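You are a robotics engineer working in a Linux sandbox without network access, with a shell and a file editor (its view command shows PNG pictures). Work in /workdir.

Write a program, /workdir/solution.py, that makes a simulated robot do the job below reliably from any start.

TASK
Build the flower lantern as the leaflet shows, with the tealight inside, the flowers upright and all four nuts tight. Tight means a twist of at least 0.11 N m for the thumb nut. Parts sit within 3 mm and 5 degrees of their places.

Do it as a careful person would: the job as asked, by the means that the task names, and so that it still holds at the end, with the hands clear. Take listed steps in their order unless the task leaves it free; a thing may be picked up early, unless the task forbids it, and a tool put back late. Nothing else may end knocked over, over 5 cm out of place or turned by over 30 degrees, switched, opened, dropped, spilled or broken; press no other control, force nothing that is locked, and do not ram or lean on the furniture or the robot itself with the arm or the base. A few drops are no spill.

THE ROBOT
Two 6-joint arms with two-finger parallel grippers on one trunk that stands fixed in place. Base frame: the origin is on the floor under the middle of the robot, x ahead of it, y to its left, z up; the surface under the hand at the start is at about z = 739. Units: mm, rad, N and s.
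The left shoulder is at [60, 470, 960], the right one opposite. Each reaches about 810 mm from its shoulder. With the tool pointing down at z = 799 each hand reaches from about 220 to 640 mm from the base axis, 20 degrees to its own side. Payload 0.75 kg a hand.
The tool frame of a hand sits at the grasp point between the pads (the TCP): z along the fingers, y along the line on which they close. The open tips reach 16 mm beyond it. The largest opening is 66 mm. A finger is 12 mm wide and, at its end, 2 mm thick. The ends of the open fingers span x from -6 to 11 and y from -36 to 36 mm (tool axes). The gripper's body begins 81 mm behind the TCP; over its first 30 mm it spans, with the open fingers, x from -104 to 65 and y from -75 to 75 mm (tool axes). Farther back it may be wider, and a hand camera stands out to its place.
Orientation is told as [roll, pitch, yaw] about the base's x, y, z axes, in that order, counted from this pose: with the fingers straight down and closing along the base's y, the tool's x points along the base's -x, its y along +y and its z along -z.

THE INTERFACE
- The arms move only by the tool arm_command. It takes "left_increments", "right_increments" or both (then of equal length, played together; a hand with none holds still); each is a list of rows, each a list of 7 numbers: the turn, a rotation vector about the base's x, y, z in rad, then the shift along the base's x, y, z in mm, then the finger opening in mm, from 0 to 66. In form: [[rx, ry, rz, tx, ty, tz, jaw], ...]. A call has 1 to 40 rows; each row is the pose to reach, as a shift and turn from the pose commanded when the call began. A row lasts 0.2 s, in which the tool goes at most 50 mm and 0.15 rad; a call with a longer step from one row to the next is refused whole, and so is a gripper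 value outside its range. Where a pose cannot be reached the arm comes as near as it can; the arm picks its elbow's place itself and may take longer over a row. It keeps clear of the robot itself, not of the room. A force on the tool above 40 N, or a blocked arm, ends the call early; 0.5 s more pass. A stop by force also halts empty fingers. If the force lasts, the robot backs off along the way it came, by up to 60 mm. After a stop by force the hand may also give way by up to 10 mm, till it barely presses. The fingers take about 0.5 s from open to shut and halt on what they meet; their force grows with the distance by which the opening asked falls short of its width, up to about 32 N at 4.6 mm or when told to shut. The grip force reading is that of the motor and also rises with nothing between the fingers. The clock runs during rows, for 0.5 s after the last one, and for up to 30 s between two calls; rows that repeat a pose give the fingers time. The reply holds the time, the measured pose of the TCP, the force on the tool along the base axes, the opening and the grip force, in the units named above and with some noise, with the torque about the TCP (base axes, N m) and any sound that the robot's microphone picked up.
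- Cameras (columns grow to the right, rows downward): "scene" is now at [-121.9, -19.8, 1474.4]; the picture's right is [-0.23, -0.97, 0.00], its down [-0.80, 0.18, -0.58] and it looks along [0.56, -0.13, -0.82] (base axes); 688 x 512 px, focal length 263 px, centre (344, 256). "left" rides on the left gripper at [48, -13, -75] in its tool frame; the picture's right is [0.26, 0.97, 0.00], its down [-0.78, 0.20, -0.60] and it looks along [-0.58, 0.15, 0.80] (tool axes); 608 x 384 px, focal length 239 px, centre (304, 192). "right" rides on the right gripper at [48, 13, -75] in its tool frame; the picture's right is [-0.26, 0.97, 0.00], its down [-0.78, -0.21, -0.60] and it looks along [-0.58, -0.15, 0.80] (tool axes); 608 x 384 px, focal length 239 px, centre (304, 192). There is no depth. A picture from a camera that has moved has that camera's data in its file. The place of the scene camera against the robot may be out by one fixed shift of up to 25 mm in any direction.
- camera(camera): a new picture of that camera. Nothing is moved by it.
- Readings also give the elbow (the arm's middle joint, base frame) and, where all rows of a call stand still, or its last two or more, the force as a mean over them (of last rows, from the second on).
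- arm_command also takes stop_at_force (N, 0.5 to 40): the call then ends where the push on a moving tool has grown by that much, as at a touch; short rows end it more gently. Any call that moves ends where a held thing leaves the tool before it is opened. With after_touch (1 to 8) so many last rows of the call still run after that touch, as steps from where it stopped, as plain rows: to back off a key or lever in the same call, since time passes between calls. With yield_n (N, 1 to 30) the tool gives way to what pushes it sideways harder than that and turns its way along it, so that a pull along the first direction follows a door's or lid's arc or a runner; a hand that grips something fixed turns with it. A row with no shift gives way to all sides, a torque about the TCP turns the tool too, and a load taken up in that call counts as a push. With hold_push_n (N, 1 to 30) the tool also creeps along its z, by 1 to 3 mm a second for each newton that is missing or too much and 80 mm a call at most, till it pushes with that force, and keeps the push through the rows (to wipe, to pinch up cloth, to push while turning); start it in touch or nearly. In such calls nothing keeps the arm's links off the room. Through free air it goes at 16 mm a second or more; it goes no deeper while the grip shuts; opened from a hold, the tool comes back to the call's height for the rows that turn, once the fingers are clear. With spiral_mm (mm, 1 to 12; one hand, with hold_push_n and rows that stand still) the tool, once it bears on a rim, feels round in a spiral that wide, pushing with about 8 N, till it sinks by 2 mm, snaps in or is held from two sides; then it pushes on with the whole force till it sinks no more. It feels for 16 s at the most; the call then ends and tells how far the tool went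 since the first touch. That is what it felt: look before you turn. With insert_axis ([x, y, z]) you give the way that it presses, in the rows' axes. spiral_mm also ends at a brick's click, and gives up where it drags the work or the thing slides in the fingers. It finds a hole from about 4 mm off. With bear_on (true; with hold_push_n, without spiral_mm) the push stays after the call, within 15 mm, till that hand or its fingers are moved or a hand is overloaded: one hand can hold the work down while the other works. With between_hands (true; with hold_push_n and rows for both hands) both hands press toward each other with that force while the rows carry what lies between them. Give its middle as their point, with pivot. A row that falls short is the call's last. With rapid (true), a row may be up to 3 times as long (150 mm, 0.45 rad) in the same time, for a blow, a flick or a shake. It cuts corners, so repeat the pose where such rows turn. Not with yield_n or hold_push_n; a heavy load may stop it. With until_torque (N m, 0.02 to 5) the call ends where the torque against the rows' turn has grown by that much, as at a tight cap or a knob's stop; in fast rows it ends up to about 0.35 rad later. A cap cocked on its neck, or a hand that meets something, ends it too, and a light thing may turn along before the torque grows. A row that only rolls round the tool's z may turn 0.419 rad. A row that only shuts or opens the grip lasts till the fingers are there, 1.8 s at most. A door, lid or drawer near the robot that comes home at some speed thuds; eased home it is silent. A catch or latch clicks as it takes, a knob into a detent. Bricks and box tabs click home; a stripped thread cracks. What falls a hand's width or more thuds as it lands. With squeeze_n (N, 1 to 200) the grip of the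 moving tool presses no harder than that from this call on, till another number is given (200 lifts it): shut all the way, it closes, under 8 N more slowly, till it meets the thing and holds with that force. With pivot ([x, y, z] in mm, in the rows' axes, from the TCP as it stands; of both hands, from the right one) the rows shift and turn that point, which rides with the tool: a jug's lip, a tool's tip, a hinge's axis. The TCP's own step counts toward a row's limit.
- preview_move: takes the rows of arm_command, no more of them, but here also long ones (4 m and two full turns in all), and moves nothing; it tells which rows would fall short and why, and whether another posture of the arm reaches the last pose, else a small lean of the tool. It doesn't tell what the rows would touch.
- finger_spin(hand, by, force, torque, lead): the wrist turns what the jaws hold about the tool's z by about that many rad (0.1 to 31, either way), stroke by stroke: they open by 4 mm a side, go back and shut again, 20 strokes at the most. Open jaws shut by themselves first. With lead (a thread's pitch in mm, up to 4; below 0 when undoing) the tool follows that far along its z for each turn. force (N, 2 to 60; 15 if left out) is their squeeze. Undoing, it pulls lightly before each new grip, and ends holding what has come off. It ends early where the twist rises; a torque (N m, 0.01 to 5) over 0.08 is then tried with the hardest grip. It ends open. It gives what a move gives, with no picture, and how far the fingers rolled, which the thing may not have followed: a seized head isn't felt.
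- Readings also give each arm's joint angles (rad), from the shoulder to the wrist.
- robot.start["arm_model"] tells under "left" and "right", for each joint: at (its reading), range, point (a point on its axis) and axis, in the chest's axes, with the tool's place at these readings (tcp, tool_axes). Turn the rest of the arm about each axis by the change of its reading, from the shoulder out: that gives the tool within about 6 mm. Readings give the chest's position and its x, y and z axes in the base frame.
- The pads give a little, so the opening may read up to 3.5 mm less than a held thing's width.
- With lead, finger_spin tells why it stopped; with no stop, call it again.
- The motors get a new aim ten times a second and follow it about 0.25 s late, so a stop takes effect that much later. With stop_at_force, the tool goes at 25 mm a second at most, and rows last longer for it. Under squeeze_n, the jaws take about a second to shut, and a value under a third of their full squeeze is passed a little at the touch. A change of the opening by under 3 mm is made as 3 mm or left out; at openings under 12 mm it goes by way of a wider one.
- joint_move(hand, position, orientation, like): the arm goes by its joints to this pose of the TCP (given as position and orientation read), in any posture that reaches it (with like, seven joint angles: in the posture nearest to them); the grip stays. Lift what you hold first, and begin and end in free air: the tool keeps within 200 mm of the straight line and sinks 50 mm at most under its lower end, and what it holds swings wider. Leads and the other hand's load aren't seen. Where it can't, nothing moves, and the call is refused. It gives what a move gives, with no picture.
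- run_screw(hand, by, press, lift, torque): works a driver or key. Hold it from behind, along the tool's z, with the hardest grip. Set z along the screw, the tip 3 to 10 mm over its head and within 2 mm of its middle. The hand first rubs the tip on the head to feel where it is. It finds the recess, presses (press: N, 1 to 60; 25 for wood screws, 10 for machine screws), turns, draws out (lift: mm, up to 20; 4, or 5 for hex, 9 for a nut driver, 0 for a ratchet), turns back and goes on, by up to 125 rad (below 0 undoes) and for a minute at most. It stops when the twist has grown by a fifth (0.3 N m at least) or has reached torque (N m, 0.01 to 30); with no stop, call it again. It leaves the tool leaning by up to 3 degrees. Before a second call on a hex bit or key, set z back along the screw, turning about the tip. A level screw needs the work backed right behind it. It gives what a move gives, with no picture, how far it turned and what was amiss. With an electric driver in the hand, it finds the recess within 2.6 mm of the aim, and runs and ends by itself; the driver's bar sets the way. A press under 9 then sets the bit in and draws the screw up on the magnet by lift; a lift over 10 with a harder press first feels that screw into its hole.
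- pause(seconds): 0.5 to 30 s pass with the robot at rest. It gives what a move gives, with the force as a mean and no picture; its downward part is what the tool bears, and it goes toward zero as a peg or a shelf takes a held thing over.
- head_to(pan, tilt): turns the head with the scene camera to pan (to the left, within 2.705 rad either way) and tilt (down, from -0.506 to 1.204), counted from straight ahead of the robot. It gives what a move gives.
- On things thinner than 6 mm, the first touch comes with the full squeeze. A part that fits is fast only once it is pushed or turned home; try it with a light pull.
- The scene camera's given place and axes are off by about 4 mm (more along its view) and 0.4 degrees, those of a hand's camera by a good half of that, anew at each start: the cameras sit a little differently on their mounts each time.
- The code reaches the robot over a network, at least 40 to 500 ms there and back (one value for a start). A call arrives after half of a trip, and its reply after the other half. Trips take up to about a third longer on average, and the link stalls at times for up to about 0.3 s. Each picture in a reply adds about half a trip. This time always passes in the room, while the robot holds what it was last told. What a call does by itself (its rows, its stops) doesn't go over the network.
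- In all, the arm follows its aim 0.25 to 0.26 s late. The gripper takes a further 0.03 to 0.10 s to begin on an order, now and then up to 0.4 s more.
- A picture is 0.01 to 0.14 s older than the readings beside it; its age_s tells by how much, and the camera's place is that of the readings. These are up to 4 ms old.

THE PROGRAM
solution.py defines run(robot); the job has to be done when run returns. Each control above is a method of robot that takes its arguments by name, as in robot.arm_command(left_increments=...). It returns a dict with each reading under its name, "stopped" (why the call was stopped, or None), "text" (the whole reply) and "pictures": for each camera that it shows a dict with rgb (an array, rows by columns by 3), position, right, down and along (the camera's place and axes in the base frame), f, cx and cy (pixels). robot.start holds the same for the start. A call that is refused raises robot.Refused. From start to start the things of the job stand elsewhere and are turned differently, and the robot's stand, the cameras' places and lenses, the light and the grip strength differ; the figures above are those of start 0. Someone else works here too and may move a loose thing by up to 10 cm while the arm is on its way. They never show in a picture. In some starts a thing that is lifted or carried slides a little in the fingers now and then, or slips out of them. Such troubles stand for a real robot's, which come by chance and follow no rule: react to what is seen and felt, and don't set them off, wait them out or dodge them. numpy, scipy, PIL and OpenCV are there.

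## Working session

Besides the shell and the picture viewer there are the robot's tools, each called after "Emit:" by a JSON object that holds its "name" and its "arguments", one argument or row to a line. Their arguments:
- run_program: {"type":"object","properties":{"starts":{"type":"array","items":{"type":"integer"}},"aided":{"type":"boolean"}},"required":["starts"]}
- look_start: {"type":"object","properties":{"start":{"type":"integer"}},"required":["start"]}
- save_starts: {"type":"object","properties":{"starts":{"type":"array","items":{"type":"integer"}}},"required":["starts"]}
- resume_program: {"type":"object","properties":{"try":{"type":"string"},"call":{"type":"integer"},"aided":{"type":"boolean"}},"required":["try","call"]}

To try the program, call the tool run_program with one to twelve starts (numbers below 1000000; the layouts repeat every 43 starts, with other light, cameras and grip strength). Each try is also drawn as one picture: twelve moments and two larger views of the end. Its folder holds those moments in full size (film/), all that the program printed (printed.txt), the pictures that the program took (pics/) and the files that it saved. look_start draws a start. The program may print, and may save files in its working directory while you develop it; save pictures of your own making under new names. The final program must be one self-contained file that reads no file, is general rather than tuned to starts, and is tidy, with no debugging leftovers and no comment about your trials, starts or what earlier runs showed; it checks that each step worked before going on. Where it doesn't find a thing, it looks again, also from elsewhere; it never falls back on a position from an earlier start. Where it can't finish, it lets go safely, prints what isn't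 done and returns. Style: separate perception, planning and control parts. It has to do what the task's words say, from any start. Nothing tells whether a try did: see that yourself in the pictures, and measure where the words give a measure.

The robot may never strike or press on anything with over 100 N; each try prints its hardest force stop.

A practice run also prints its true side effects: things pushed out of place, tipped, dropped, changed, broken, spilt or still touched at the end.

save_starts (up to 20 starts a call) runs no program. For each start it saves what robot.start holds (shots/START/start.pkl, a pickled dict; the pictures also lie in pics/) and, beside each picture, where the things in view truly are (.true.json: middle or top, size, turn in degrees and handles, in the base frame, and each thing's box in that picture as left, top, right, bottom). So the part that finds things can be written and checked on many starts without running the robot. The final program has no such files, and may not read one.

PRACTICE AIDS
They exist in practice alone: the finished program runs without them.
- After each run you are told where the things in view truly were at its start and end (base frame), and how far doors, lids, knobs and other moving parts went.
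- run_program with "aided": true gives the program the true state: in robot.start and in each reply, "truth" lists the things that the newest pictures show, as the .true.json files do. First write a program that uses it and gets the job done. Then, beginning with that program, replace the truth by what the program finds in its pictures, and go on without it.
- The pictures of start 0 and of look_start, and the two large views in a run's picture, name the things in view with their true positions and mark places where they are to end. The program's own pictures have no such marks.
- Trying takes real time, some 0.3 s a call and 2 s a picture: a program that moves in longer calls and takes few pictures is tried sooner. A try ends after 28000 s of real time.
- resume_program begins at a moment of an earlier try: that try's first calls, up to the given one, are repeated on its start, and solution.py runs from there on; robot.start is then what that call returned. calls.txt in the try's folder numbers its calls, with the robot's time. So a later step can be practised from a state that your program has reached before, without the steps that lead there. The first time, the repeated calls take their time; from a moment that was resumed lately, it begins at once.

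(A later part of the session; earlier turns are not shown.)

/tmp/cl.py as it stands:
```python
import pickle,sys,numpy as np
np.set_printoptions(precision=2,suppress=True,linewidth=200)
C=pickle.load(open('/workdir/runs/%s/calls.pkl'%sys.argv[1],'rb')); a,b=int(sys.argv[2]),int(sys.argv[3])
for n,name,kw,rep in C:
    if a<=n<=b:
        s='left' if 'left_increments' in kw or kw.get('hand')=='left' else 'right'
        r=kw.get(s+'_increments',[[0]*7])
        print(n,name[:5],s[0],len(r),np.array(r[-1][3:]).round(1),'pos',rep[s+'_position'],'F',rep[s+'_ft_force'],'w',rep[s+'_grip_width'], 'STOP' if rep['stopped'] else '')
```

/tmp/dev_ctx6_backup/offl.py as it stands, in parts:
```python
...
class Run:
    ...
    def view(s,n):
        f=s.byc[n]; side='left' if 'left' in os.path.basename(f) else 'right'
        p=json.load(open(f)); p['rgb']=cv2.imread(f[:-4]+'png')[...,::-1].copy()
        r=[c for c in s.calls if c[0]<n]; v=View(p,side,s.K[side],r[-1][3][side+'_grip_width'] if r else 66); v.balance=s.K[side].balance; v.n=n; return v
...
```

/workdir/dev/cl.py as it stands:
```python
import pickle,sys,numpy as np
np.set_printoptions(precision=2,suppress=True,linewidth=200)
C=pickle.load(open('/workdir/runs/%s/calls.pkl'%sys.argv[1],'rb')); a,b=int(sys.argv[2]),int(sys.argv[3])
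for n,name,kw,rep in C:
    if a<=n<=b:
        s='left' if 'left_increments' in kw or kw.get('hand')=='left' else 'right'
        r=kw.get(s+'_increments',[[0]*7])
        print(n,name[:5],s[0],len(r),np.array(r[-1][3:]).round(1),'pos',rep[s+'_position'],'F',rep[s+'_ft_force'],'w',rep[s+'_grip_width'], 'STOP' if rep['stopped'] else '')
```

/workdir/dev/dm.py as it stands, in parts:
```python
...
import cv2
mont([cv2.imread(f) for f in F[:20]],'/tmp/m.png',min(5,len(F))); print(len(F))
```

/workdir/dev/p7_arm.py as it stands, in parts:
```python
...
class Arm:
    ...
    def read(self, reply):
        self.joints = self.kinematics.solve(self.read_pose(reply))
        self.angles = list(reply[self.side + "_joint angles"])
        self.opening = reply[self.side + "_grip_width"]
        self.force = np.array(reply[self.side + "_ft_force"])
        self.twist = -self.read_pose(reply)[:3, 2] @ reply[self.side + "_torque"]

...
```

```bash
cd /workdir; grep -n TROUBLE runs/033_start51/log.txt | cut -c1-200 | head -3;  awk '$1>=62 && $1<=80' runs/033_start51/log.txt | cut -c1-140 | tail -14; awk '$1>=80 && $1<=90' runs/033_start67/log.txt | cut -c1-140 | tail -18
```

```text
28:  71  143 TROUBLE <run_path>.Trouble: the nut isn't seen between the fingers ['work', 'step', 'step', 'move_lantern', '<genexpr>', 'shift', 'take', 'feel_held']
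98: 186  348 TROUBLE <run_path>.Trouble: the grip missed the tealight ['work', 'step', 'step', 'take', 'grasp']
120: 252  468 TROUBLE <run_path>.Trouble: the grip missed the tealight ['work', 'step', 'step', 'take', 'grasp']
  62  100    nut 0.00 (383.1 -227.2 753.6 yaw 0.0 tilt 1.4) 0.87 780
  62  100    nut 0.00 (396.9 68.3 753.1 yaw -0.0 tilt 0.8) 0.91 745
  62  100    nut 0.00 (632.8 134.1 748.6 yaw -2.4 tilt 47.7) 0.74 808
  62  100    tealight 0.00 (613.9 183.9 766.8 yaw 0.0 tilt 0.7) 0.92 1181
  62  100 sites 38.0 [(425, 126), (425, 126), (405, -154), (405, -154), (405, -154)]
  62  100 SHIFT nut (397.0 68.2 747.3 yaw -0.0 tilt 0.8) -> (358.8 -276.7 737.7 yaw 0.6 tilt 0.0) right -40 13.8
  64  134    locate nut (396.3 67.0 747.8 yaw -0.0 tilt 0.0) [-0.7 -1.2  0.4 12.5  7.3  0. ] 0.55 313
  64  134         true [397.0, 64.0, 756.0] 38.0 0 mine-true [-0.7  3.  -2.5]
  67  139    at grip [-0.2  0.7 -0.3 -0.1  0.2  2.9]
  68  140    width 18.0
  69  140    gripped [ 1.   0.2  0.1 -0.1  1.1 -0. ] 0.38 179
  71  143    held [ 0.3  0.  -0.5  0.2  0.5  5.7] 0.32 179
  71  143         true [396.0, 65.0, 780.0] 38.0 0 mine-true [-0.5  3.1 -1.8]
  71  143 TROUBLE <run_path>.Trouble: the nut isn't seen between the fingers ['work', 'step', 'step', 'move_lantern', '<genexpr>', 'shift', 
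  80  134    locate nut (291.6 -229.4 750.5 yaw 44.6 tilt 0.0) [-0.6 -0.4 -0.2  0.1  0.8  0. ] 0.84 310
  80  134         true [289.0, -226.0, 756.0] 180.0 0 mine-true [ 2.6 -3.4  0.3]
  80  134 sites 14.1 [(344, 32), (344, 32), (344, -68), (344, -68), (344, -68)]
  80  134 DRAG (464.2 -8.1 750.3 yaw -14.2 tilt 0.2) [-120.   40.    0.] 7 of 7 left [-40.  40.  65.] 10
  83  144    lantern (464.1 -8.3 748.7 yaw -14.3 tilt 0.2) [-0.1 -0.2 -1.6 -2.6 -3.4 -2.1] 0.75 1258
  83  144         true [460.0, -2.0, 810.0] -14.0 0 mine-true [ 3.9 -6.3 -1.8]
  86  147    at grip [ 0.1 -0.1 -0.1  1.3  1.2 -1.9]
  87  148    width 4.0
  88  150    drag [-4.3 -3.8 -0.6 -4.   3.3 -8.6] [ 7.9 -7.1 -1.7] 3.8
  89  150    lantern (444.1 -10.0 748.8 yaw -1.1 tilt 0.1) [  -4.4   -5.5    0.    -0.4   -2.3 -118.2] 0.40 564
  89  150    lantern (442.6 -13.1 746.9 yaw -4.1 tilt 0.2) [  -5.9   -8.6   -1.8   -1.2    3.  -171.4] 0.45 555
  89  150    lantern (453.2 -1.5 748.0 yaw 11.7 tilt 0.0) [  4.7   3.   -0.8  -0.8  -0.1 104.8] 0.26 592
  89  150    lantern (441.9 -13.3 747.4 yaw -4.7 tilt 0.2) [  -6.6   -8.8   -1.3   -3.4   -0.5 -181.3] 0.47 561
  89  150    lantern (453.9 5.9 748.9 yaw 17.9 tilt 0.0) [  5.4  10.4   0.2  -0.3   0.7 212.6] 0.21 670
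  89  150    lantern (440.7 -13.7 747.9 yaw -6.1 tilt 0.2) [  -7.8   -9.3   -0.9   -2.7   -0.6 -205.8] 0.47 561
  89  150    lantern (458.8 10.2 748.9 yaw 24.8 tilt 0.0) [ 10.3  14.7   0.1  -0.5   0.2 333.8] 0.17 680
  89  150         true [437.0, -6.0, 810.0] -3.0 0 mine-true [ 5.8 -7.  -3.6]
  89  150 TROUBLE <run_path>.Trouble: the lantern is not where it was ['work', 'step', 'step', 'move_lantern', 'drag', 'locate_lantern']
```

```bash
cd /workdir; export OMP_NUM_THREADS=1; python3 dev/cl.py 033_start63 526 537 | cut -c1-200; python3 dev/cl.py 033_start63 598 612 | cut -c1-200; cat > /tmp/v2.py <<'E'
exec(open('/workdir/dev/offl.py').read())
R=Run('033_start63'); ims=[]
for n in (504,530,532,599,605,607):
    v=R.view(n); im=cv2.resize(v.rgb[...,::-1],None,fx=1.2,fy=1.2,interpolation=cv2.INTER_CUBIC); im=((im/255.)**0.6*255).astype(np.uint8)
    cv2.putText(im,str(n),(5,20),0,0.7,(0,255,255),2); ims.append(im)
cv2.imwrite('/tmp/m.png',np.vstack([np.hstack(ims[k:k+2]) for k in (0,2,4)]))
E
python3 /tmp/v2.py
```

```text
526 arm_c r 1 [0. 0. 0. 0.] pos [412.0, -49.5, 877.4] F [3.8, 2.4, 7.1] w 16.8 
527 arm_c r 1 [0. 0. 0. 0.] pos [412.0, -49.4, 877.4] F [-3.9, -5.5, 0.2] w 16.8 
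528 arm_c r 1 [ 0.5 -0.   4.   0. ] pos [412.0, -49.4, 877.4] F [3.4, 3.4, 4.2] w 16.8 
529 arm_c r 1 [ 0.  0.  0. 27.] pos [413.2, -49.3, 877.6] F [4.5, 4.2, 2.5] w 26.8 
531 arm_c r 13 [ 0.  0.  0. 27.] pos [416.8, -50.2, 880.2] F [5.4, 3.6, 2.8] w 27.2 
533 arm_c r 1 [-5.2 -0.  -1.4 27. ] pos [415.7, -51.1, 880.6] F [3.2, -1.1, 4.4] w 27.2 
534 arm_c r 1 [-4.1  0.9 -1.6 27. ] pos [414.9, -51.6, 880.8] F [13.5, 9.1, 8.3] w 26.8 
535 arm_c r 1 [-2.3  0.5 -1.3 27. ] pos [414.5, -51.7, 880.8] F [9.8, 4.2, 5.7] w 26.8 
536 arm_c r 1 [-1.1  1.8 -1.1 27. ] pos [414.0, -51.3, 880.8] F [13.8, 6.4, 9.2] w 26.4 
537 arm_c r 1 [0. 0. 0. 0.] pos [405.5, -46.1, 880.9] F [2.2, 0.6, 4.1] w 0.0 
598 arm_c r 16 [138.5 402.3 -92.3  31. ] pos [390.4, -50.1, 903.4] F [1.3, 1.1, 2.1] w 31.2 
600 arm_c r 4 [  1.6  -0.9 -11.5  31. ] pos [390.5, -50.1, 889.7] F [-1.7, -2.5, 0.5] w 31.2 
601 arm_c r 1 [ 1.8  1.2  0.  31. ] pos [392.2, -47.8, 888.1] F [1.9, 3.6, 1.8] w 31.2 
602 arm_c r 1 [ 0.9  0.8  4.6 31. ] pos [392.4, -48.2, 890.6] F [-5.9, -7.4, -1.6] w 31.2 
603 arm_c r 4 [ -2.4  -2.  -15.7  31. ] pos [391.8, -48.5, 880.9] F [1.5, 1.6, 2.6] w 31.2 
604 arm_c r 1 [ 0.  0.  0. 27.] pos [391.1, -48.8, 879.4] F [-1.0, -1.3, 1.1] w 27.2 
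606 arm_c r 14 [ 0.  0.  0. 27.] pos [395.6, -50.0, 879.6] F [4.0, 3.1, 5.0] w 27.2 
608 arm_c r 1 [-4.4 -0.1  0.  27. ] pos [394.8, -50.1, 879.8] F [6.6, 5.0, 4.3] w 27.2 
609 arm_c r 1 [-3.6  0.   0.1 27. ] pos [391.7, -50.9, 879.7] F [6.7, 4.5, 6.7] w 27.2 
610 arm_c r 1 [-0.5  0.3 -0.  27. ] pos [390.4, -50.9, 880.0] F [10.9, 7.6, 6.8] w 27.2 
611 arm_c r 1 [ 1.1  1.5 -0.1 27. ] pos [390.3, -50.8, 880.0] F [6.1, 3.6, 5.4] w 26.8 
612 arm_c r 1 [0. 0. 0. 0.] pos [386.1, -47.6, 879.7] F [3.1, 2.1, 5.3] w 0.0 
```

View /tmp/m.png

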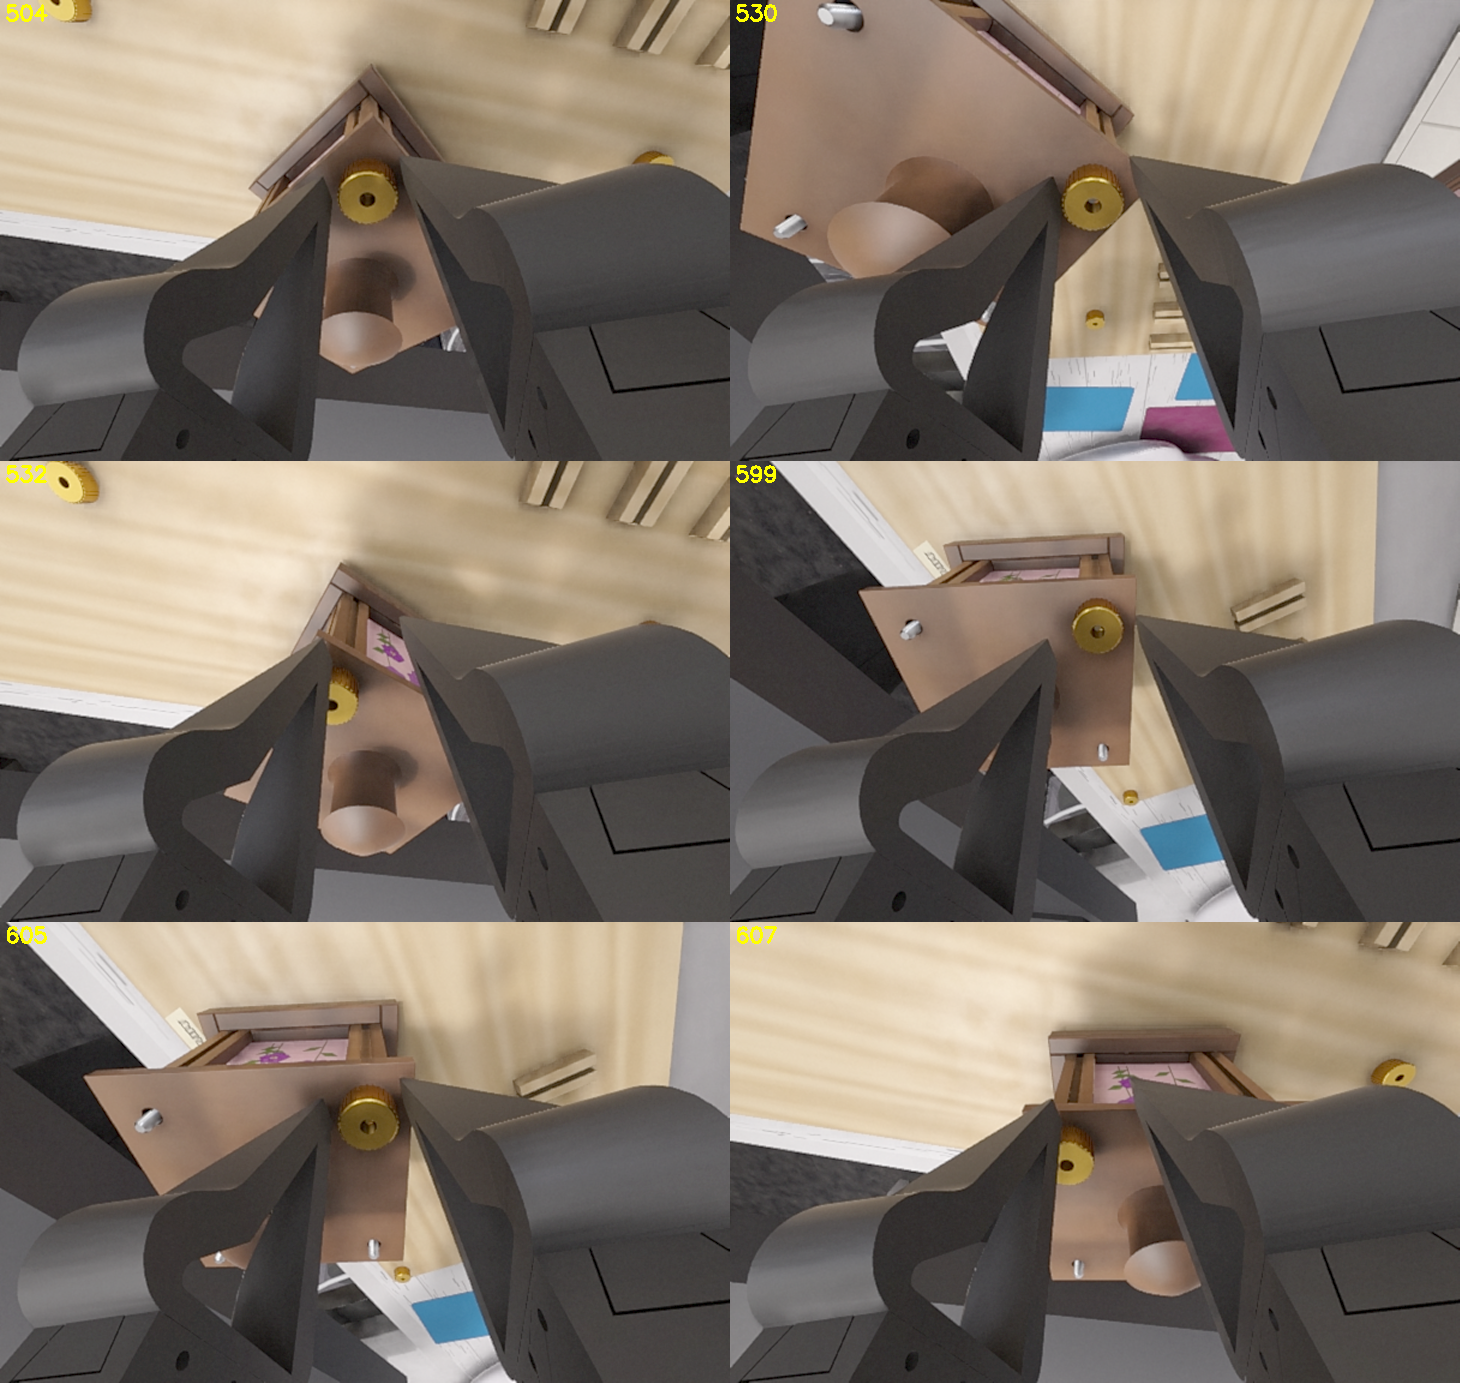

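```bash
cd /workdir; wc -l dev/p*.py solution.py
```

```text
   199 dev/p1_basics.py
   202 dev/p2_shapes.py
   183 dev/p3_calib.py
   191 dev/p4_fit.py
   107 dev/p5_world.py
   235 dev/p5z_find.py
   465 dev/p6_plan.py
   174 dev/p7_arm.py
   457 dev/p8_skills.py
   194 dev/p9_task.py
    67 dev/plansim.py
  2452 solution.py
  4926 total
```

```bash
cd /workdir; cat dev/p8_skills.py
```

```text
# ======================================================================================
# Control: the hands' skills
# ======================================================================================

PARKED = {side: pose((260, 440 * sign, 1000), POINTING_DOWN) for side, sign in SIDES.items()}
# From where the left hand surveys the bench (x, y, z, roll, pitch, yaw); the right one mirrors it.
SURVEY = ((240, 370, 1000, 0.1, 0.3, 0.2), (330, 330, 1000, 0, 0.2, -0.2), (430, 340, 980, 0.1, -0.1, 0.6),
          (530, 300, 965, 0, -0.35, -0.3), (510, 210, 975, 0.15, -0.3, 0.5), (520, 150, 965, -0.35, -0.4, -0.9),
          (430, 130, 990, -0.35, -0.1, -1.6), (400, 200, 950, 0.05, 0.15, -2.3), (290, 130, 1020, -0.25, 0.1, -1.2),
          (250, 130, 980, -0.1, 0.15, -0.3), (350, 150, 950, 0.2, -0.2, 0.5), (450, 140, 950, -0.15, -0.25, 0.0),
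          (400, 300, 1010, 0, 0.1, 2.0))
# The aim is off by these shifts in turn, where a part doesn't go in at once.
SEARCH = np.vstack([np.zeros((2, 3)), 1.2 * ring_directions(4), 2.2 * ring_directions(6) @ rot_z(0.5), 3.2 * ring_directions(6)])
STROKE = 2.7          # the wrist rolls from minus to plus this angle
FREE_RUN = 36.0       # a nut that is set on its rod turns at least this far before it meets the roof
NUT_OPENING = 27.0
GENTLE_SQUEEZE, FULL_SQUEEZE = 12.0, 200.0  # in N; the tealight's shell is thin
TIGHT = 0.19          # the twist, in N m, to which the nuts are tightened; the wrist's friction is part of it


class Hand:
    """An arm that takes, carries and puts the bench's parts."""

    def __init__(self, arm, planner):
        self.arm, self.side, self.planner, self.bench = arm, arm.side, planner, planner.bench
        self.part = self.grip = self.held = None  # what it holds, how, and at which pose in the tool's frame
        self.goal = None                          # the pose, in the base's frame, at which that is to sit
        self.view = None

    # ---- moving and looking

    def load(self):
        return np.zeros((0, 3)) if self.part is None else apply(self.held, self.part.shape.skin[::7])

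    def aloft(self, T):
        return self.planner.aloft(self.side, T, self.load())

    def travel(self, T):
        self.arm.follow(self.planner.way(self.side, self.arm.tool, T, self.load()))
        self.carry()

    def park(self):
        if np.linalg.norm(difference(self.arm.tool, PARKED[self.side])[:3]) > 40:
            self.travel(self.aloft(PARKED[self.side]))

    def carry(self):
        if self.part is not None:
            self.part.pose = self.arm.tool @ self.held

    def look(self):
        self.carry()
        self.view = self.arm.look()
        return self.view

    def survey(self, variant):
        """Views of this hand's half of the bench; each variant looks from somewhat elsewhere."""
        sign, views = SIDES[self.side], []
        if self.part is None:
            self.arm.jaw = FULL_OPENING
        for x, y, z, roll, pitch, yaw in SURVEY:
            place = np.array([x, y * sign, z]) + min(variant, 1) * rot_z(2.4 * variant) @ (35, 0, 0)
            self.travel(self.aloft(pose(place, tool_axes(roll * sign, pitch, yaw * sign + 0.3 * np.sin(variant)))))
            views.append(self.look())
            if self.part is not None:
                self.view.free = self.view.uncovered(self.load())
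        self.park()
        return views

    def locate(self, part, shift=3.0):
        """Corrects, by the last view, the pose of a part that stands on the bench."""
        if part is self.bench.base:
            return self.locate_lantern(shift)
        on_edge = -2 < self.bench.beyond_edge(part.pose[:3, 3]) < part.shape.radius
        flat = not on_edge and tilt_of(part.pose) < (0.1 if part.shape.turns else 0.5)
        lean = 0.003 if flat else 0.03 if part.shape.turns else 0.05
        spread = spread_of([shift, shift, 0.5 if flat else 0.9], [lean, lean, shift / max(part.shape.radius, 40)])
        if part.shape is PANE:
            fit = fit_racked(part.pose, shift, [self.view], self.bench.others(part))
        else:
            fit = fit_shape(part.shape, levelled(part.pose) if flat else part.pose, spread, [self.view], self.bench.others(part))
        log("   locate", part.shape.name, txt(fit.pose), mm(difference(fit.pose, part.pose)), "%.2f %d" % (fit.support, fit.seen))
        debug(self.view, part.shape, fit.pose, self.bench.others(part), False, (), fit.support)
        if fit.seen > 60:
            if fit.support < (0.35 if np.linalg.norm((fit.pose - part.pose)[:3, 3]) < shift else 0.5):
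                raise Trouble(f"the {part.shape.name} is not where it was")
            part.pose = fit.pose

    def locate_lantern(self, shift, pivot=None, swing=0.0):
        """Corrects the lantern's pose by the last view; it may have swung about a pivot."""
        bench = self.bench
        guesses = swung(bench.base.pose, bench.base.pose[:3, 3] if pivot is None else pivot, swing)
        fit = fit_lantern(guesses, spread_of([shift, shift, max(0.5, shift / 4)], [0.003, 0.003, shift / 80]), [self.view], bench)
        debug(self.view, BASE, fit.pose, bench.others(*bench.lantern()), False, bench.riders(), fit.support)
        if fit.seen > 60:
            if fit.support < 0.47:
                raise Trouble("the lantern is not where it was")
            bench.move_base(fit.pose)

    def squared(self, held):
        """A pose in the tool's frame without what the pads don't allow."""
        axes, shape = held[:3, :3], self.part.shape
        point = apply(held, self.grip.point) * [1, 0, 1]
        axes = turn_between(axes[:, 2], unit(axes[:, 2] * [1, 0, 1])) @ axes
        if shape in (POST, PANE):
            axes = axes @ rot_z(-wrap(np.arctan2(axes[1, 0], axes[1, 1]), np.pi))
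        return pose(point, axes) @ pose(-self.grip.point)

    def feel_held(self, pivoted=False):
        """Looks how the held part lies between the pads."""
        fit = fit_held(self.part.shape, self.squared(self.held), self.look(), pivoted)
        log("   held", mm(difference(fit.pose, self.held)), "%.2f %d" % (fit.support, fit.seen))
        debug(self.view, self.part.shape, fit.pose, (), True, (), fit.support)
        if fit.support < 0.35:
            raise Trouble(f"the {self.part.shape.name} isn't seen between the fingers")
        self.held = fit.pose
        self.carry()

    # ---- taking and putting

    def holds(self, width):
        return -max(3.8, 0.15 * width) < self.arm.opening - width < 1.5 and self.arm.opening > 1.2

    def shut_on(self, shape, width):
        self.arm.set_jaw(0, squeeze_n=GENTLE_SQUEEZE if shape is TEALIGHT else FULL_SQUEEZE)
        log("   width", self.arm.opening)
        if not self.holds(width):
            raise Trouble(f"the grip missed the {shape.name}")

    def grasp(self, part, grip, tool):
        """Looks at the part from near and shuts the fingers on it; returns where the tool was to be for that."""
        arm, in_part = self.arm, inverse(part.pose) @ tool
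        arm.jaw = grip.opening
        self.travel(backed(tool, STAND_OFF))
        self.look()
        self.locate(part)
        tool = part.pose @ in_part
        arm.line(backed(tool, 22))
        arm.line(backed(tool, 5), 60)
        arm.settle(tool, across=1.0, along=1.0, angle=0.02, tries=6)
        log("   at grip", mm(arm.miss(tool, (0, 0, 0))))
        self.shut_on(part.shape, grip.width)
        return tool

    def take(self, part, grip):
        arm = self.arm
        tool = self.grasp(part, grip, self.planner.taking(self.side, part, grip, self.planner.obstacles(part))[1])
        self.part, self.grip = part, grip
        self.held = self.squared(inverse(arm.tool) @ tool @ grip.held)
        into = np.kron(np.eye(2), arm.tool[:3, :3].T)
        spread = into @ spread_of([1.5, 1.5, 0.5], [0.005, 0.005, 0.02]) @ into.T
        fit = fit_shape(part.shape, self.held, spread, [self.look()], self.bench.others(part), held=True)
        log("   gripped", mm(difference(fit.pose, self.held)), "%.2f %d" % (fit.support, fit.seen))
        self.held, gripped = fit.pose, self.view
        arm.line(raised(arm.tool, LIFT), 60)
        self.feel_held()
        if part.shape is NUT:
            reversal = signs_of_reversal(gripped, gripped.tool @ fit.pose) + signs_of_reversal(self.view, part.pose)
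            log("   reversal %.2f" % reversal)
            if reversal > 0:
                self.held = self.held @ pose(UP * NUT_HEIGHT, rot_y(np.pi))
                self.grip = min(GRIPS[NUT], key=lambda other: np.cos(other.tilt - grip.tilt))
                self.carry()

    def press(self, T, depth):
        """Goes down to depth below T, or bears on what is in the way; returns how far above T the tool then is."""
        self.arm.line(raised(T, -depth), 20, bearing=True)
        self.carry()
        return self.arm.tool[2, 3] - T[2, 3]

    def let_go(self):
        self.arm.relax()
        self.carry()
        self.arm.set_jaw(self.arm.opening + 1 + RELEASE)
        self.part = None
        self.arm.line(raised(self.arm.tool, STAND_OFF), 60)

    def ways_held(self):
        """The poses in the tool's frame to plan with: as the part is held and, if that is near enough, as it was to be."""
        off = difference(*(held @ pose(self.grip.point) for held in (self.held, self.grip.held)))
        return [self.held, self.grip.held][:2 if np.linalg.norm(off[:3]) < 5 and np.linalg.norm(off[3:]) < 0.1 else 1]

    def placing(self, places, lift=LIFT):
        """The pose in which the held part is best let go on one of the places, or None."""
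        for held in self.ways_held():
            tool = self.planner.putting(self.side, self.part.shape, places, held, self.grip.width, self.planner.obstacles(self.part), lift)[1]
            if tool is not None:
                return tool @ held

    def seating(self, seat):
        return self.placing([self.bench.seat_pose(self.part.shape, seat)], ENTRY[self.part.shape] + 12)

    def put(self, places):
        """Stands the held part on the best of the places."""
        part, place = self.part, self.placing(places)
        if place is None:
            raise Trouble(f"the {part.shape.name} can't be put down as it is held")
        tipped = tilt_of(place) > 0.1
        self.travel(raised(place @ inverse(self.held), LIFT + 5))
        self.feel_held()
        self.arm.line(raised(place @ inverse(self.held), 8), 60)
        left = self.press(place @ inverse(self.held), 4)
        log("   put", "%.1f" % left, self.arm.force)
        if left > 4:
            raise Trouble(f"something is in the way of the {part.shape.name}")
        self.let_go()
        part.pose = at_rest(part, places[0][2, 3])
        self.look()
        self.locate(part, 5.0 if tipped else 2.0)

    def drag(self, grip, route):
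        """Slides the lantern over the board, by each of the route's shifts in turn, watching how it swings."""
        arm, bench = self.arm, self.bench
        tool = self.grasp(bench.base, grip, bench.base.pose @ grip.tool)
        handle = apply(bench.base.pose, grip.point)
        in_tool, start, origin = apply(inverse(tool), handle), arm.tool, bench.base.pose[:3, 3]
        bench.move_base(shifted(bench.base.pose, (apply(start, in_tool) - handle) * [1, 1, 0]))
        for shift in route[1:]:
            step = (origin + shift - bench.base.pose[:3, 3]) * [1, 1, 0]
            goal = shifted(arm.tool, apply(trailing(bench.base.pose, grip, step), grip.point) - apply(bench.base.pose, grip.point))
            goal = pose([*goal[:2, 3], start[2, 3] - 1], start[:3, :3])
            if self.planner.stretch(self.side, wrists(goal)) > WRIST_REACH + 5:
                break
            arm.line(goal, 60, bearing=True)
            T, handle = trailing(bench.base.pose, grip, step), apply(arm.tool, in_tool)
            bench.move_base(shifted(T, (handle - apply(T, grip.point)) * [1, 1, 0]))
            log("   drag", mm(arm.miss(goal, (0, 0, 0))), arm.force, arm.opening)
            if grip.width == ROD_WIDTH:
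                self.look()
                self.locate_lantern(3.0, handle, 0.4)
        self.press(pose([*arm.tool[:2, 3], start[2, 3]], arm.tool[:3, :3]), 3)
        self.let_go()
        self.look()
        self.locate_lantern(5.0, handle, 0.4)

    def withdraw(self):
        """Gets clear after some trouble, with the part only if that is still held."""
        arm = self.arm
        arm.relax()
        if self.part is not None and not self.holds(self.grip.width):
            self.part = None
        if self.part is None and arm.jaw == 0:
            arm.set_jaw(arm.opening + 1 + RELEASE)
        arm.line(self.aloft(arm.tool), 60)
        self.park()

    # ---- building

    def aim(self, height):
        """The tool's pose with the held part at a height over its seat."""
        base = self.bench.base.pose
        return pose(apply(base, self.goal[:3, 3] + UP * height), rot_z(yaw_of(base)) @ self.goal[:3, :3]) @ inverse(self.held)

    def viewpoint(self, near):
        """A pose level with near from which the camera shows the lantern well."""
        group, best = self.bench.lantern(), (-np.inf, near)
        for shift in np.vstack([np.zeros(3), *(radius * ring_directions(8) for radius in (45, 90, 135))]):
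            T = shifted(near, shift)
            if 800 - 3 * np.linalg.norm(shift) > best[0] and self.planner.stretch(self.side, wrists(T)) < WRIST_REACH:
                others = [*self.bench.others(*group, self.part), Part(self.part.shape, T @ self.held)]
                length = np.minimum(group_edges(group, np.eye(4), self.view.moved_to(T), others, False)[4], 3).sum()
                best = max(best, (min(length, 800) - 3 * np.linalg.norm(shift), T), key=lambda pair: pair[0])
        return best[1]

    def bring(self, seat):
        """Brings the held part near a seat and finds how the two lie."""
        bench, shape = self.bench, self.part.shape
        if shape is NUT:
            self.held = pose(self.held[:3, 3], self.grip.held[:3, :3])
        place = self.seating(seat)
        if place is None:
            raise Trouble(f"the {shape.name} can't be built in as it is held")
        axes = (inverse(bench.base.pose) @ place)[:3, :3]
        self.goal = pose(SEATS[shape][seat][:3, 3], axes)
        if shape is NUT:
            self.goal[:3, :3] = rot_z(self.arm.postures([place @ inverse(self.held)])[0][5] + STROKE) @ axes
        self.travel(self.viewpoint(self.aloft(self.aim(ENTRY[shape] + 12))))
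        self.feel_held()
        self.locate_lantern(4.0)
        self.travel(self.aim(ENTRY[shape] + 16))

    def hover(self, entry, offset, pivoted):
        """Sets the held part just over the height at which something guides it to its seat; returns the
        tool's pose at the touch."""
        arm, guided = self.arm, entry < ENTRY[self.part.shape]
        arm.line(self.aim(entry + 6), 25, guided)
        self.feel_held(pivoted)
        self.locate_lantern(1.5)
        if self.part.shape is NUT:
            self.held = pose(self.held[:3, 3], self.grip.held[:3, :3])
        over = shifted(self.aim(entry + 3), offset)
        arm.line(over, 20, guided)
        arm.settle(over, self.held[:3, 3], across=0.7, tries=3, bearing=guided)
        log("   above", mm(arm.miss(over, self.held[:3, 3])), arm.force, arm.bias * 1e3)
        return raised(over, -3)

    def went_straight(self, entry):
        """Whether the held part is seen to be in its guides, and not just to have turned or slid between the pads."""
        before = self.held
        self.feel_held(True)
        turn = np.linalg.norm(difference(self.held, before)[3:])
        log("   straight %.3f %.1f" % (turn, self.arm.tool[2, 3] - self.aim(entry)[2, 3]))
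        return turn < 0.045 and self.arm.tool[2, 3] < self.aim(entry)[2, 3] - 2.5

    def feed(self, entry, offsets):
        """Sets the held part into what guides it from a height over its seat on, searching if it lands on the rim."""
        for k, offset in enumerate(offsets):
            left = self.press(self.hover(entry, offset, k > 0), 7)
            log("   in %.1f" % left, self.arm.force)
            if left < -3.7 and (self.arm.force[2] < 9 or entry < 10) and (self.part.shape is not PANE or self.went_straight(entry)):
                return
            self.arm.line(self.aim(entry + 11), 30, bearing=True)
        raise Trouble(f"the {self.part.shape.name} doesn't go in")

    def lower(self):
        """Leads the held part down to its seat."""
        arm, shape = self.arm, self.part.shape
        if ENTRY[shape] > 30:
            if any(self.press(self.aim(ENTRY[shape] - depth), 0) > 5 for depth in (17, 29)):
                raise Trouble(f"the {shape.name} jams")
            arm.line(self.aim(18), 45, bearing=True)
            log("   down", mm(arm.miss(self.aim(18), self.held[:3, 3])), arm.force)
        if shape is POST:
            self.feed(BASE_TOP - POCKET_FLOOR, 0.6 * SEARCH[:12])
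        for depth in (4, 6, 8):
            left = self.press(self.aim(0), depth)
            log("   seat %.1f" % left, arm.force)
            if left < (2.0 if depth < 8 else 3.6):
                return
            arm.line(raised(arm.tool, 6), 30, bearing=True)
        raise Trouble(f"the {shape.name} doesn't go home")

    def build(self, seat):
        """Builds in the held part."""
        part, bench = self.part, self.bench
        self.bring(seat)
        if part.shape is NUT:
            return self.screw_on(seat)
        self.feed(ENTRY[part.shape], SEARCH)
        self.lower()
        self.let_go()
        part.seat, part.pose = seat, bench.seat_pose(part.shape, seat)
        try:
            self.look()
            self.locate_lantern(2.0)
            seen = look_at_seat(part.shape, seat, [self.view], bench, bench.others(part), 0.4, 9.0)
            if seen is None or seen.seat is None:
                raise Trouble(f"the {part.shape.name} doesn't sit in its place")
        except Trouble:
            part.seat = None
            raise

    # ---- the nuts

    def screw_on(self, seat):
        """Starts the held nut on its rod, and screws it down."""
        arm, nut = self.arm, self.part
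        for offset in SEARCH:
            left = self.press(self.hover(ENTRY[NUT], offset, False), 7)
            log("   on rod %.1f" % left, arm.force)
            turned = STROKE - arm.joints[5]
            arm.roll(turned)
            arm.relax()
            self.feel_held()
            height = nut.pose[2, 3] - self.bench.seat_pose(NUT, seat)[2, 3]
            log("   height %.1f" % height)
            if height < ENTRY[NUT] - 1:
                self.part, nut.seat, nut.pose = None, seat, raised(self.bench.seat_pose(NUT, seat), height)
                return self.screw_down(nut, turned)
            arm.roll(-STROKE - arm.joints[5], sink=-1.0)
            arm.line(self.aim(ENTRY[NUT] + 11), 30, bearing=True)
        raise Trouble("the nut doesn't go on its rod")

    def over_nut(self, nut, axes):
        """The tool's pose to turn a nut, with the fingertips clear of the roof."""
        plate = self.bench.seat_pose(NUT, nut.seat)[2, 3]
        return pose([*nut.pose[:2, 3], max(plate + 3.5, nut.pose[2, 3] + 2) + FINGERTIP], axes)

    def return_to(self, nut):
        """Brings the open fingers round a nut that is on its rod."""
        grip = BUILDING_GRIPS[NUT][0]
        tool = self.planner.building(self.side, NUT, nut.seat, grip.held, grip.width, self.planner.obstacles(nut))[1]
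        axes = rot_z(self.arm.postures([tool])[0][5] - STROKE) @ tool[:3, :3]
        self.arm.jaw = NUT_OPENING + 4
        self.travel(raised(self.over_nut(nut, axes), 25))
        self.look()
        self.locate_lantern(3.0)
        self.arm.line(raised(self.over_nut(nut, axes), 14), 30)
        self.arm.settle(raised(self.over_nut(nut, axes), 10), across=1.0)
        self.arm.line(raised(self.over_nut(nut, axes), 2), 30)

    def regrip(self, nut):
        """Opens, rolls back and shuts on the nut again; returns its gap over the roof."""
        arm, bench = self.arm, self.bench
        arm.set_jaw(NUT_OPENING)
        views = [self.look()]
        arm.roll(-STROKE - arm.joints[5])
        fit = fit_shape(NUT, nut.pose, spread_of([1.5, 1.5, 1], [0.002, 0.002, 1e-4]), [*views, self.look()], bench.others(nut))
        gap = fit.pose[2, 3] - bench.seat_pose(NUT, nut.seat)[2, 3]
        log("   nut gap %.2f" % gap, mm(difference(fit.pose, nut.pose))[:3], "%.2f" % fit.support, apply(inverse(arm.tool), fit.pose[:3, 3]))
        debug(self.view, NUT, fit.pose, (), False, (), fit.support)
        if fit.support < 0.4:
            raise Trouble("the nut isn't seen on its rod")
        bench.move_base(shifted(bench.base.pose, (fit.pose - nut.pose)[:3, 3] * [1, 1, 0]))
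        nut.pose = levelled(fit.pose)
        tool = self.over_nut(nut, rot_z(yaw_of(arm.tool @ pose(axes=POINTING_DOWN))) @ POINTING_DOWN)
        miss = arm.miss(tool, (0, 0, 12))
        if np.hypot(*miss[:2]) > 1.5 or abs(miss[2]) > 1.5 or np.hypot(*miss[3:5]) > 0.025:
            arm.settle(tool, (0, 0, 12), across=1.0, along=1.2, angle=0.016)
            log("   settled", mm(miss), mm(arm.miss(tool, (0, 0, 12))))
        self.shut_on(NUT, 2 * NUT_RADIUS)
        return gap

    def stroke(self, free):
        """Turns the gripped nut, briskly by as much as it is known to run free and then step by step,
        till it resists or the wrist's stroke ends; tells whether it resists."""
        arm = self.arm
        if free > 0.3 and arm.roll(min(free, STROKE - arm.joints[5]), until_torque=0.12):
            return True
        while arm.joints[5] < STROKE - 0.1:
            arm.roll(0.15)
            log("   step q6 %.2f" % arm.joints[5], "%.2f" % arm.twist, arm.force)
            if arm.twist > 0.095:
                return True
        return False

    def tighten(self):
        """Twists the gripped nut, pressing on it so that the lantern doesn't turn along; tells whether it is tight."""
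        arm, twists = self.arm, [0.0]
        for k in range(14):
            arm.roll(0.025, sink=0.7 * (k < 8))
            twists.append(arm.twist)
            log("   more q6 %.2f" % arm.joints[5], "%.2f" % arm.twist, arm.force)
            if min(twists[-2:]) > TIGHT or (k > 2 and max(twists[-3:]) < 0.07) or arm.joints[5] > STROKE + 0.25:
                break
        return min(twists[-2:]) > TIGHT or np.median(twists[-5:]) > 0.8 * TIGHT

    def screw_down(self, nut, turned=None):
        """Screws down a nut round which the fingers are, and which has been turned by that much, if that is known."""
        arm = self.arm
        for _ in range(14):
            gap = self.regrip(nut)
            begin = arm.joints[5]
            free = 2 * STROKE * (gap > 1.8) if turned is None else FREE_RUN - turned
            nut.tight = self.stroke(free) and self.tighten()
            turned = turned and turned + arm.joints[5] - begin
            log("   turned", turned, arm.twist, arm.force, nut.tight)
            if nut.tight:
                break
            arm.relax()
            nut.pose = raised(nut.pose, -0.6)
        self.let_go()
        self.look()
        self.locate_lantern(4.0, nut.pose[:3, 3], 0.75)
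        if not nut.tight:
            raise Trouble("the nut doesn't get tight")
```

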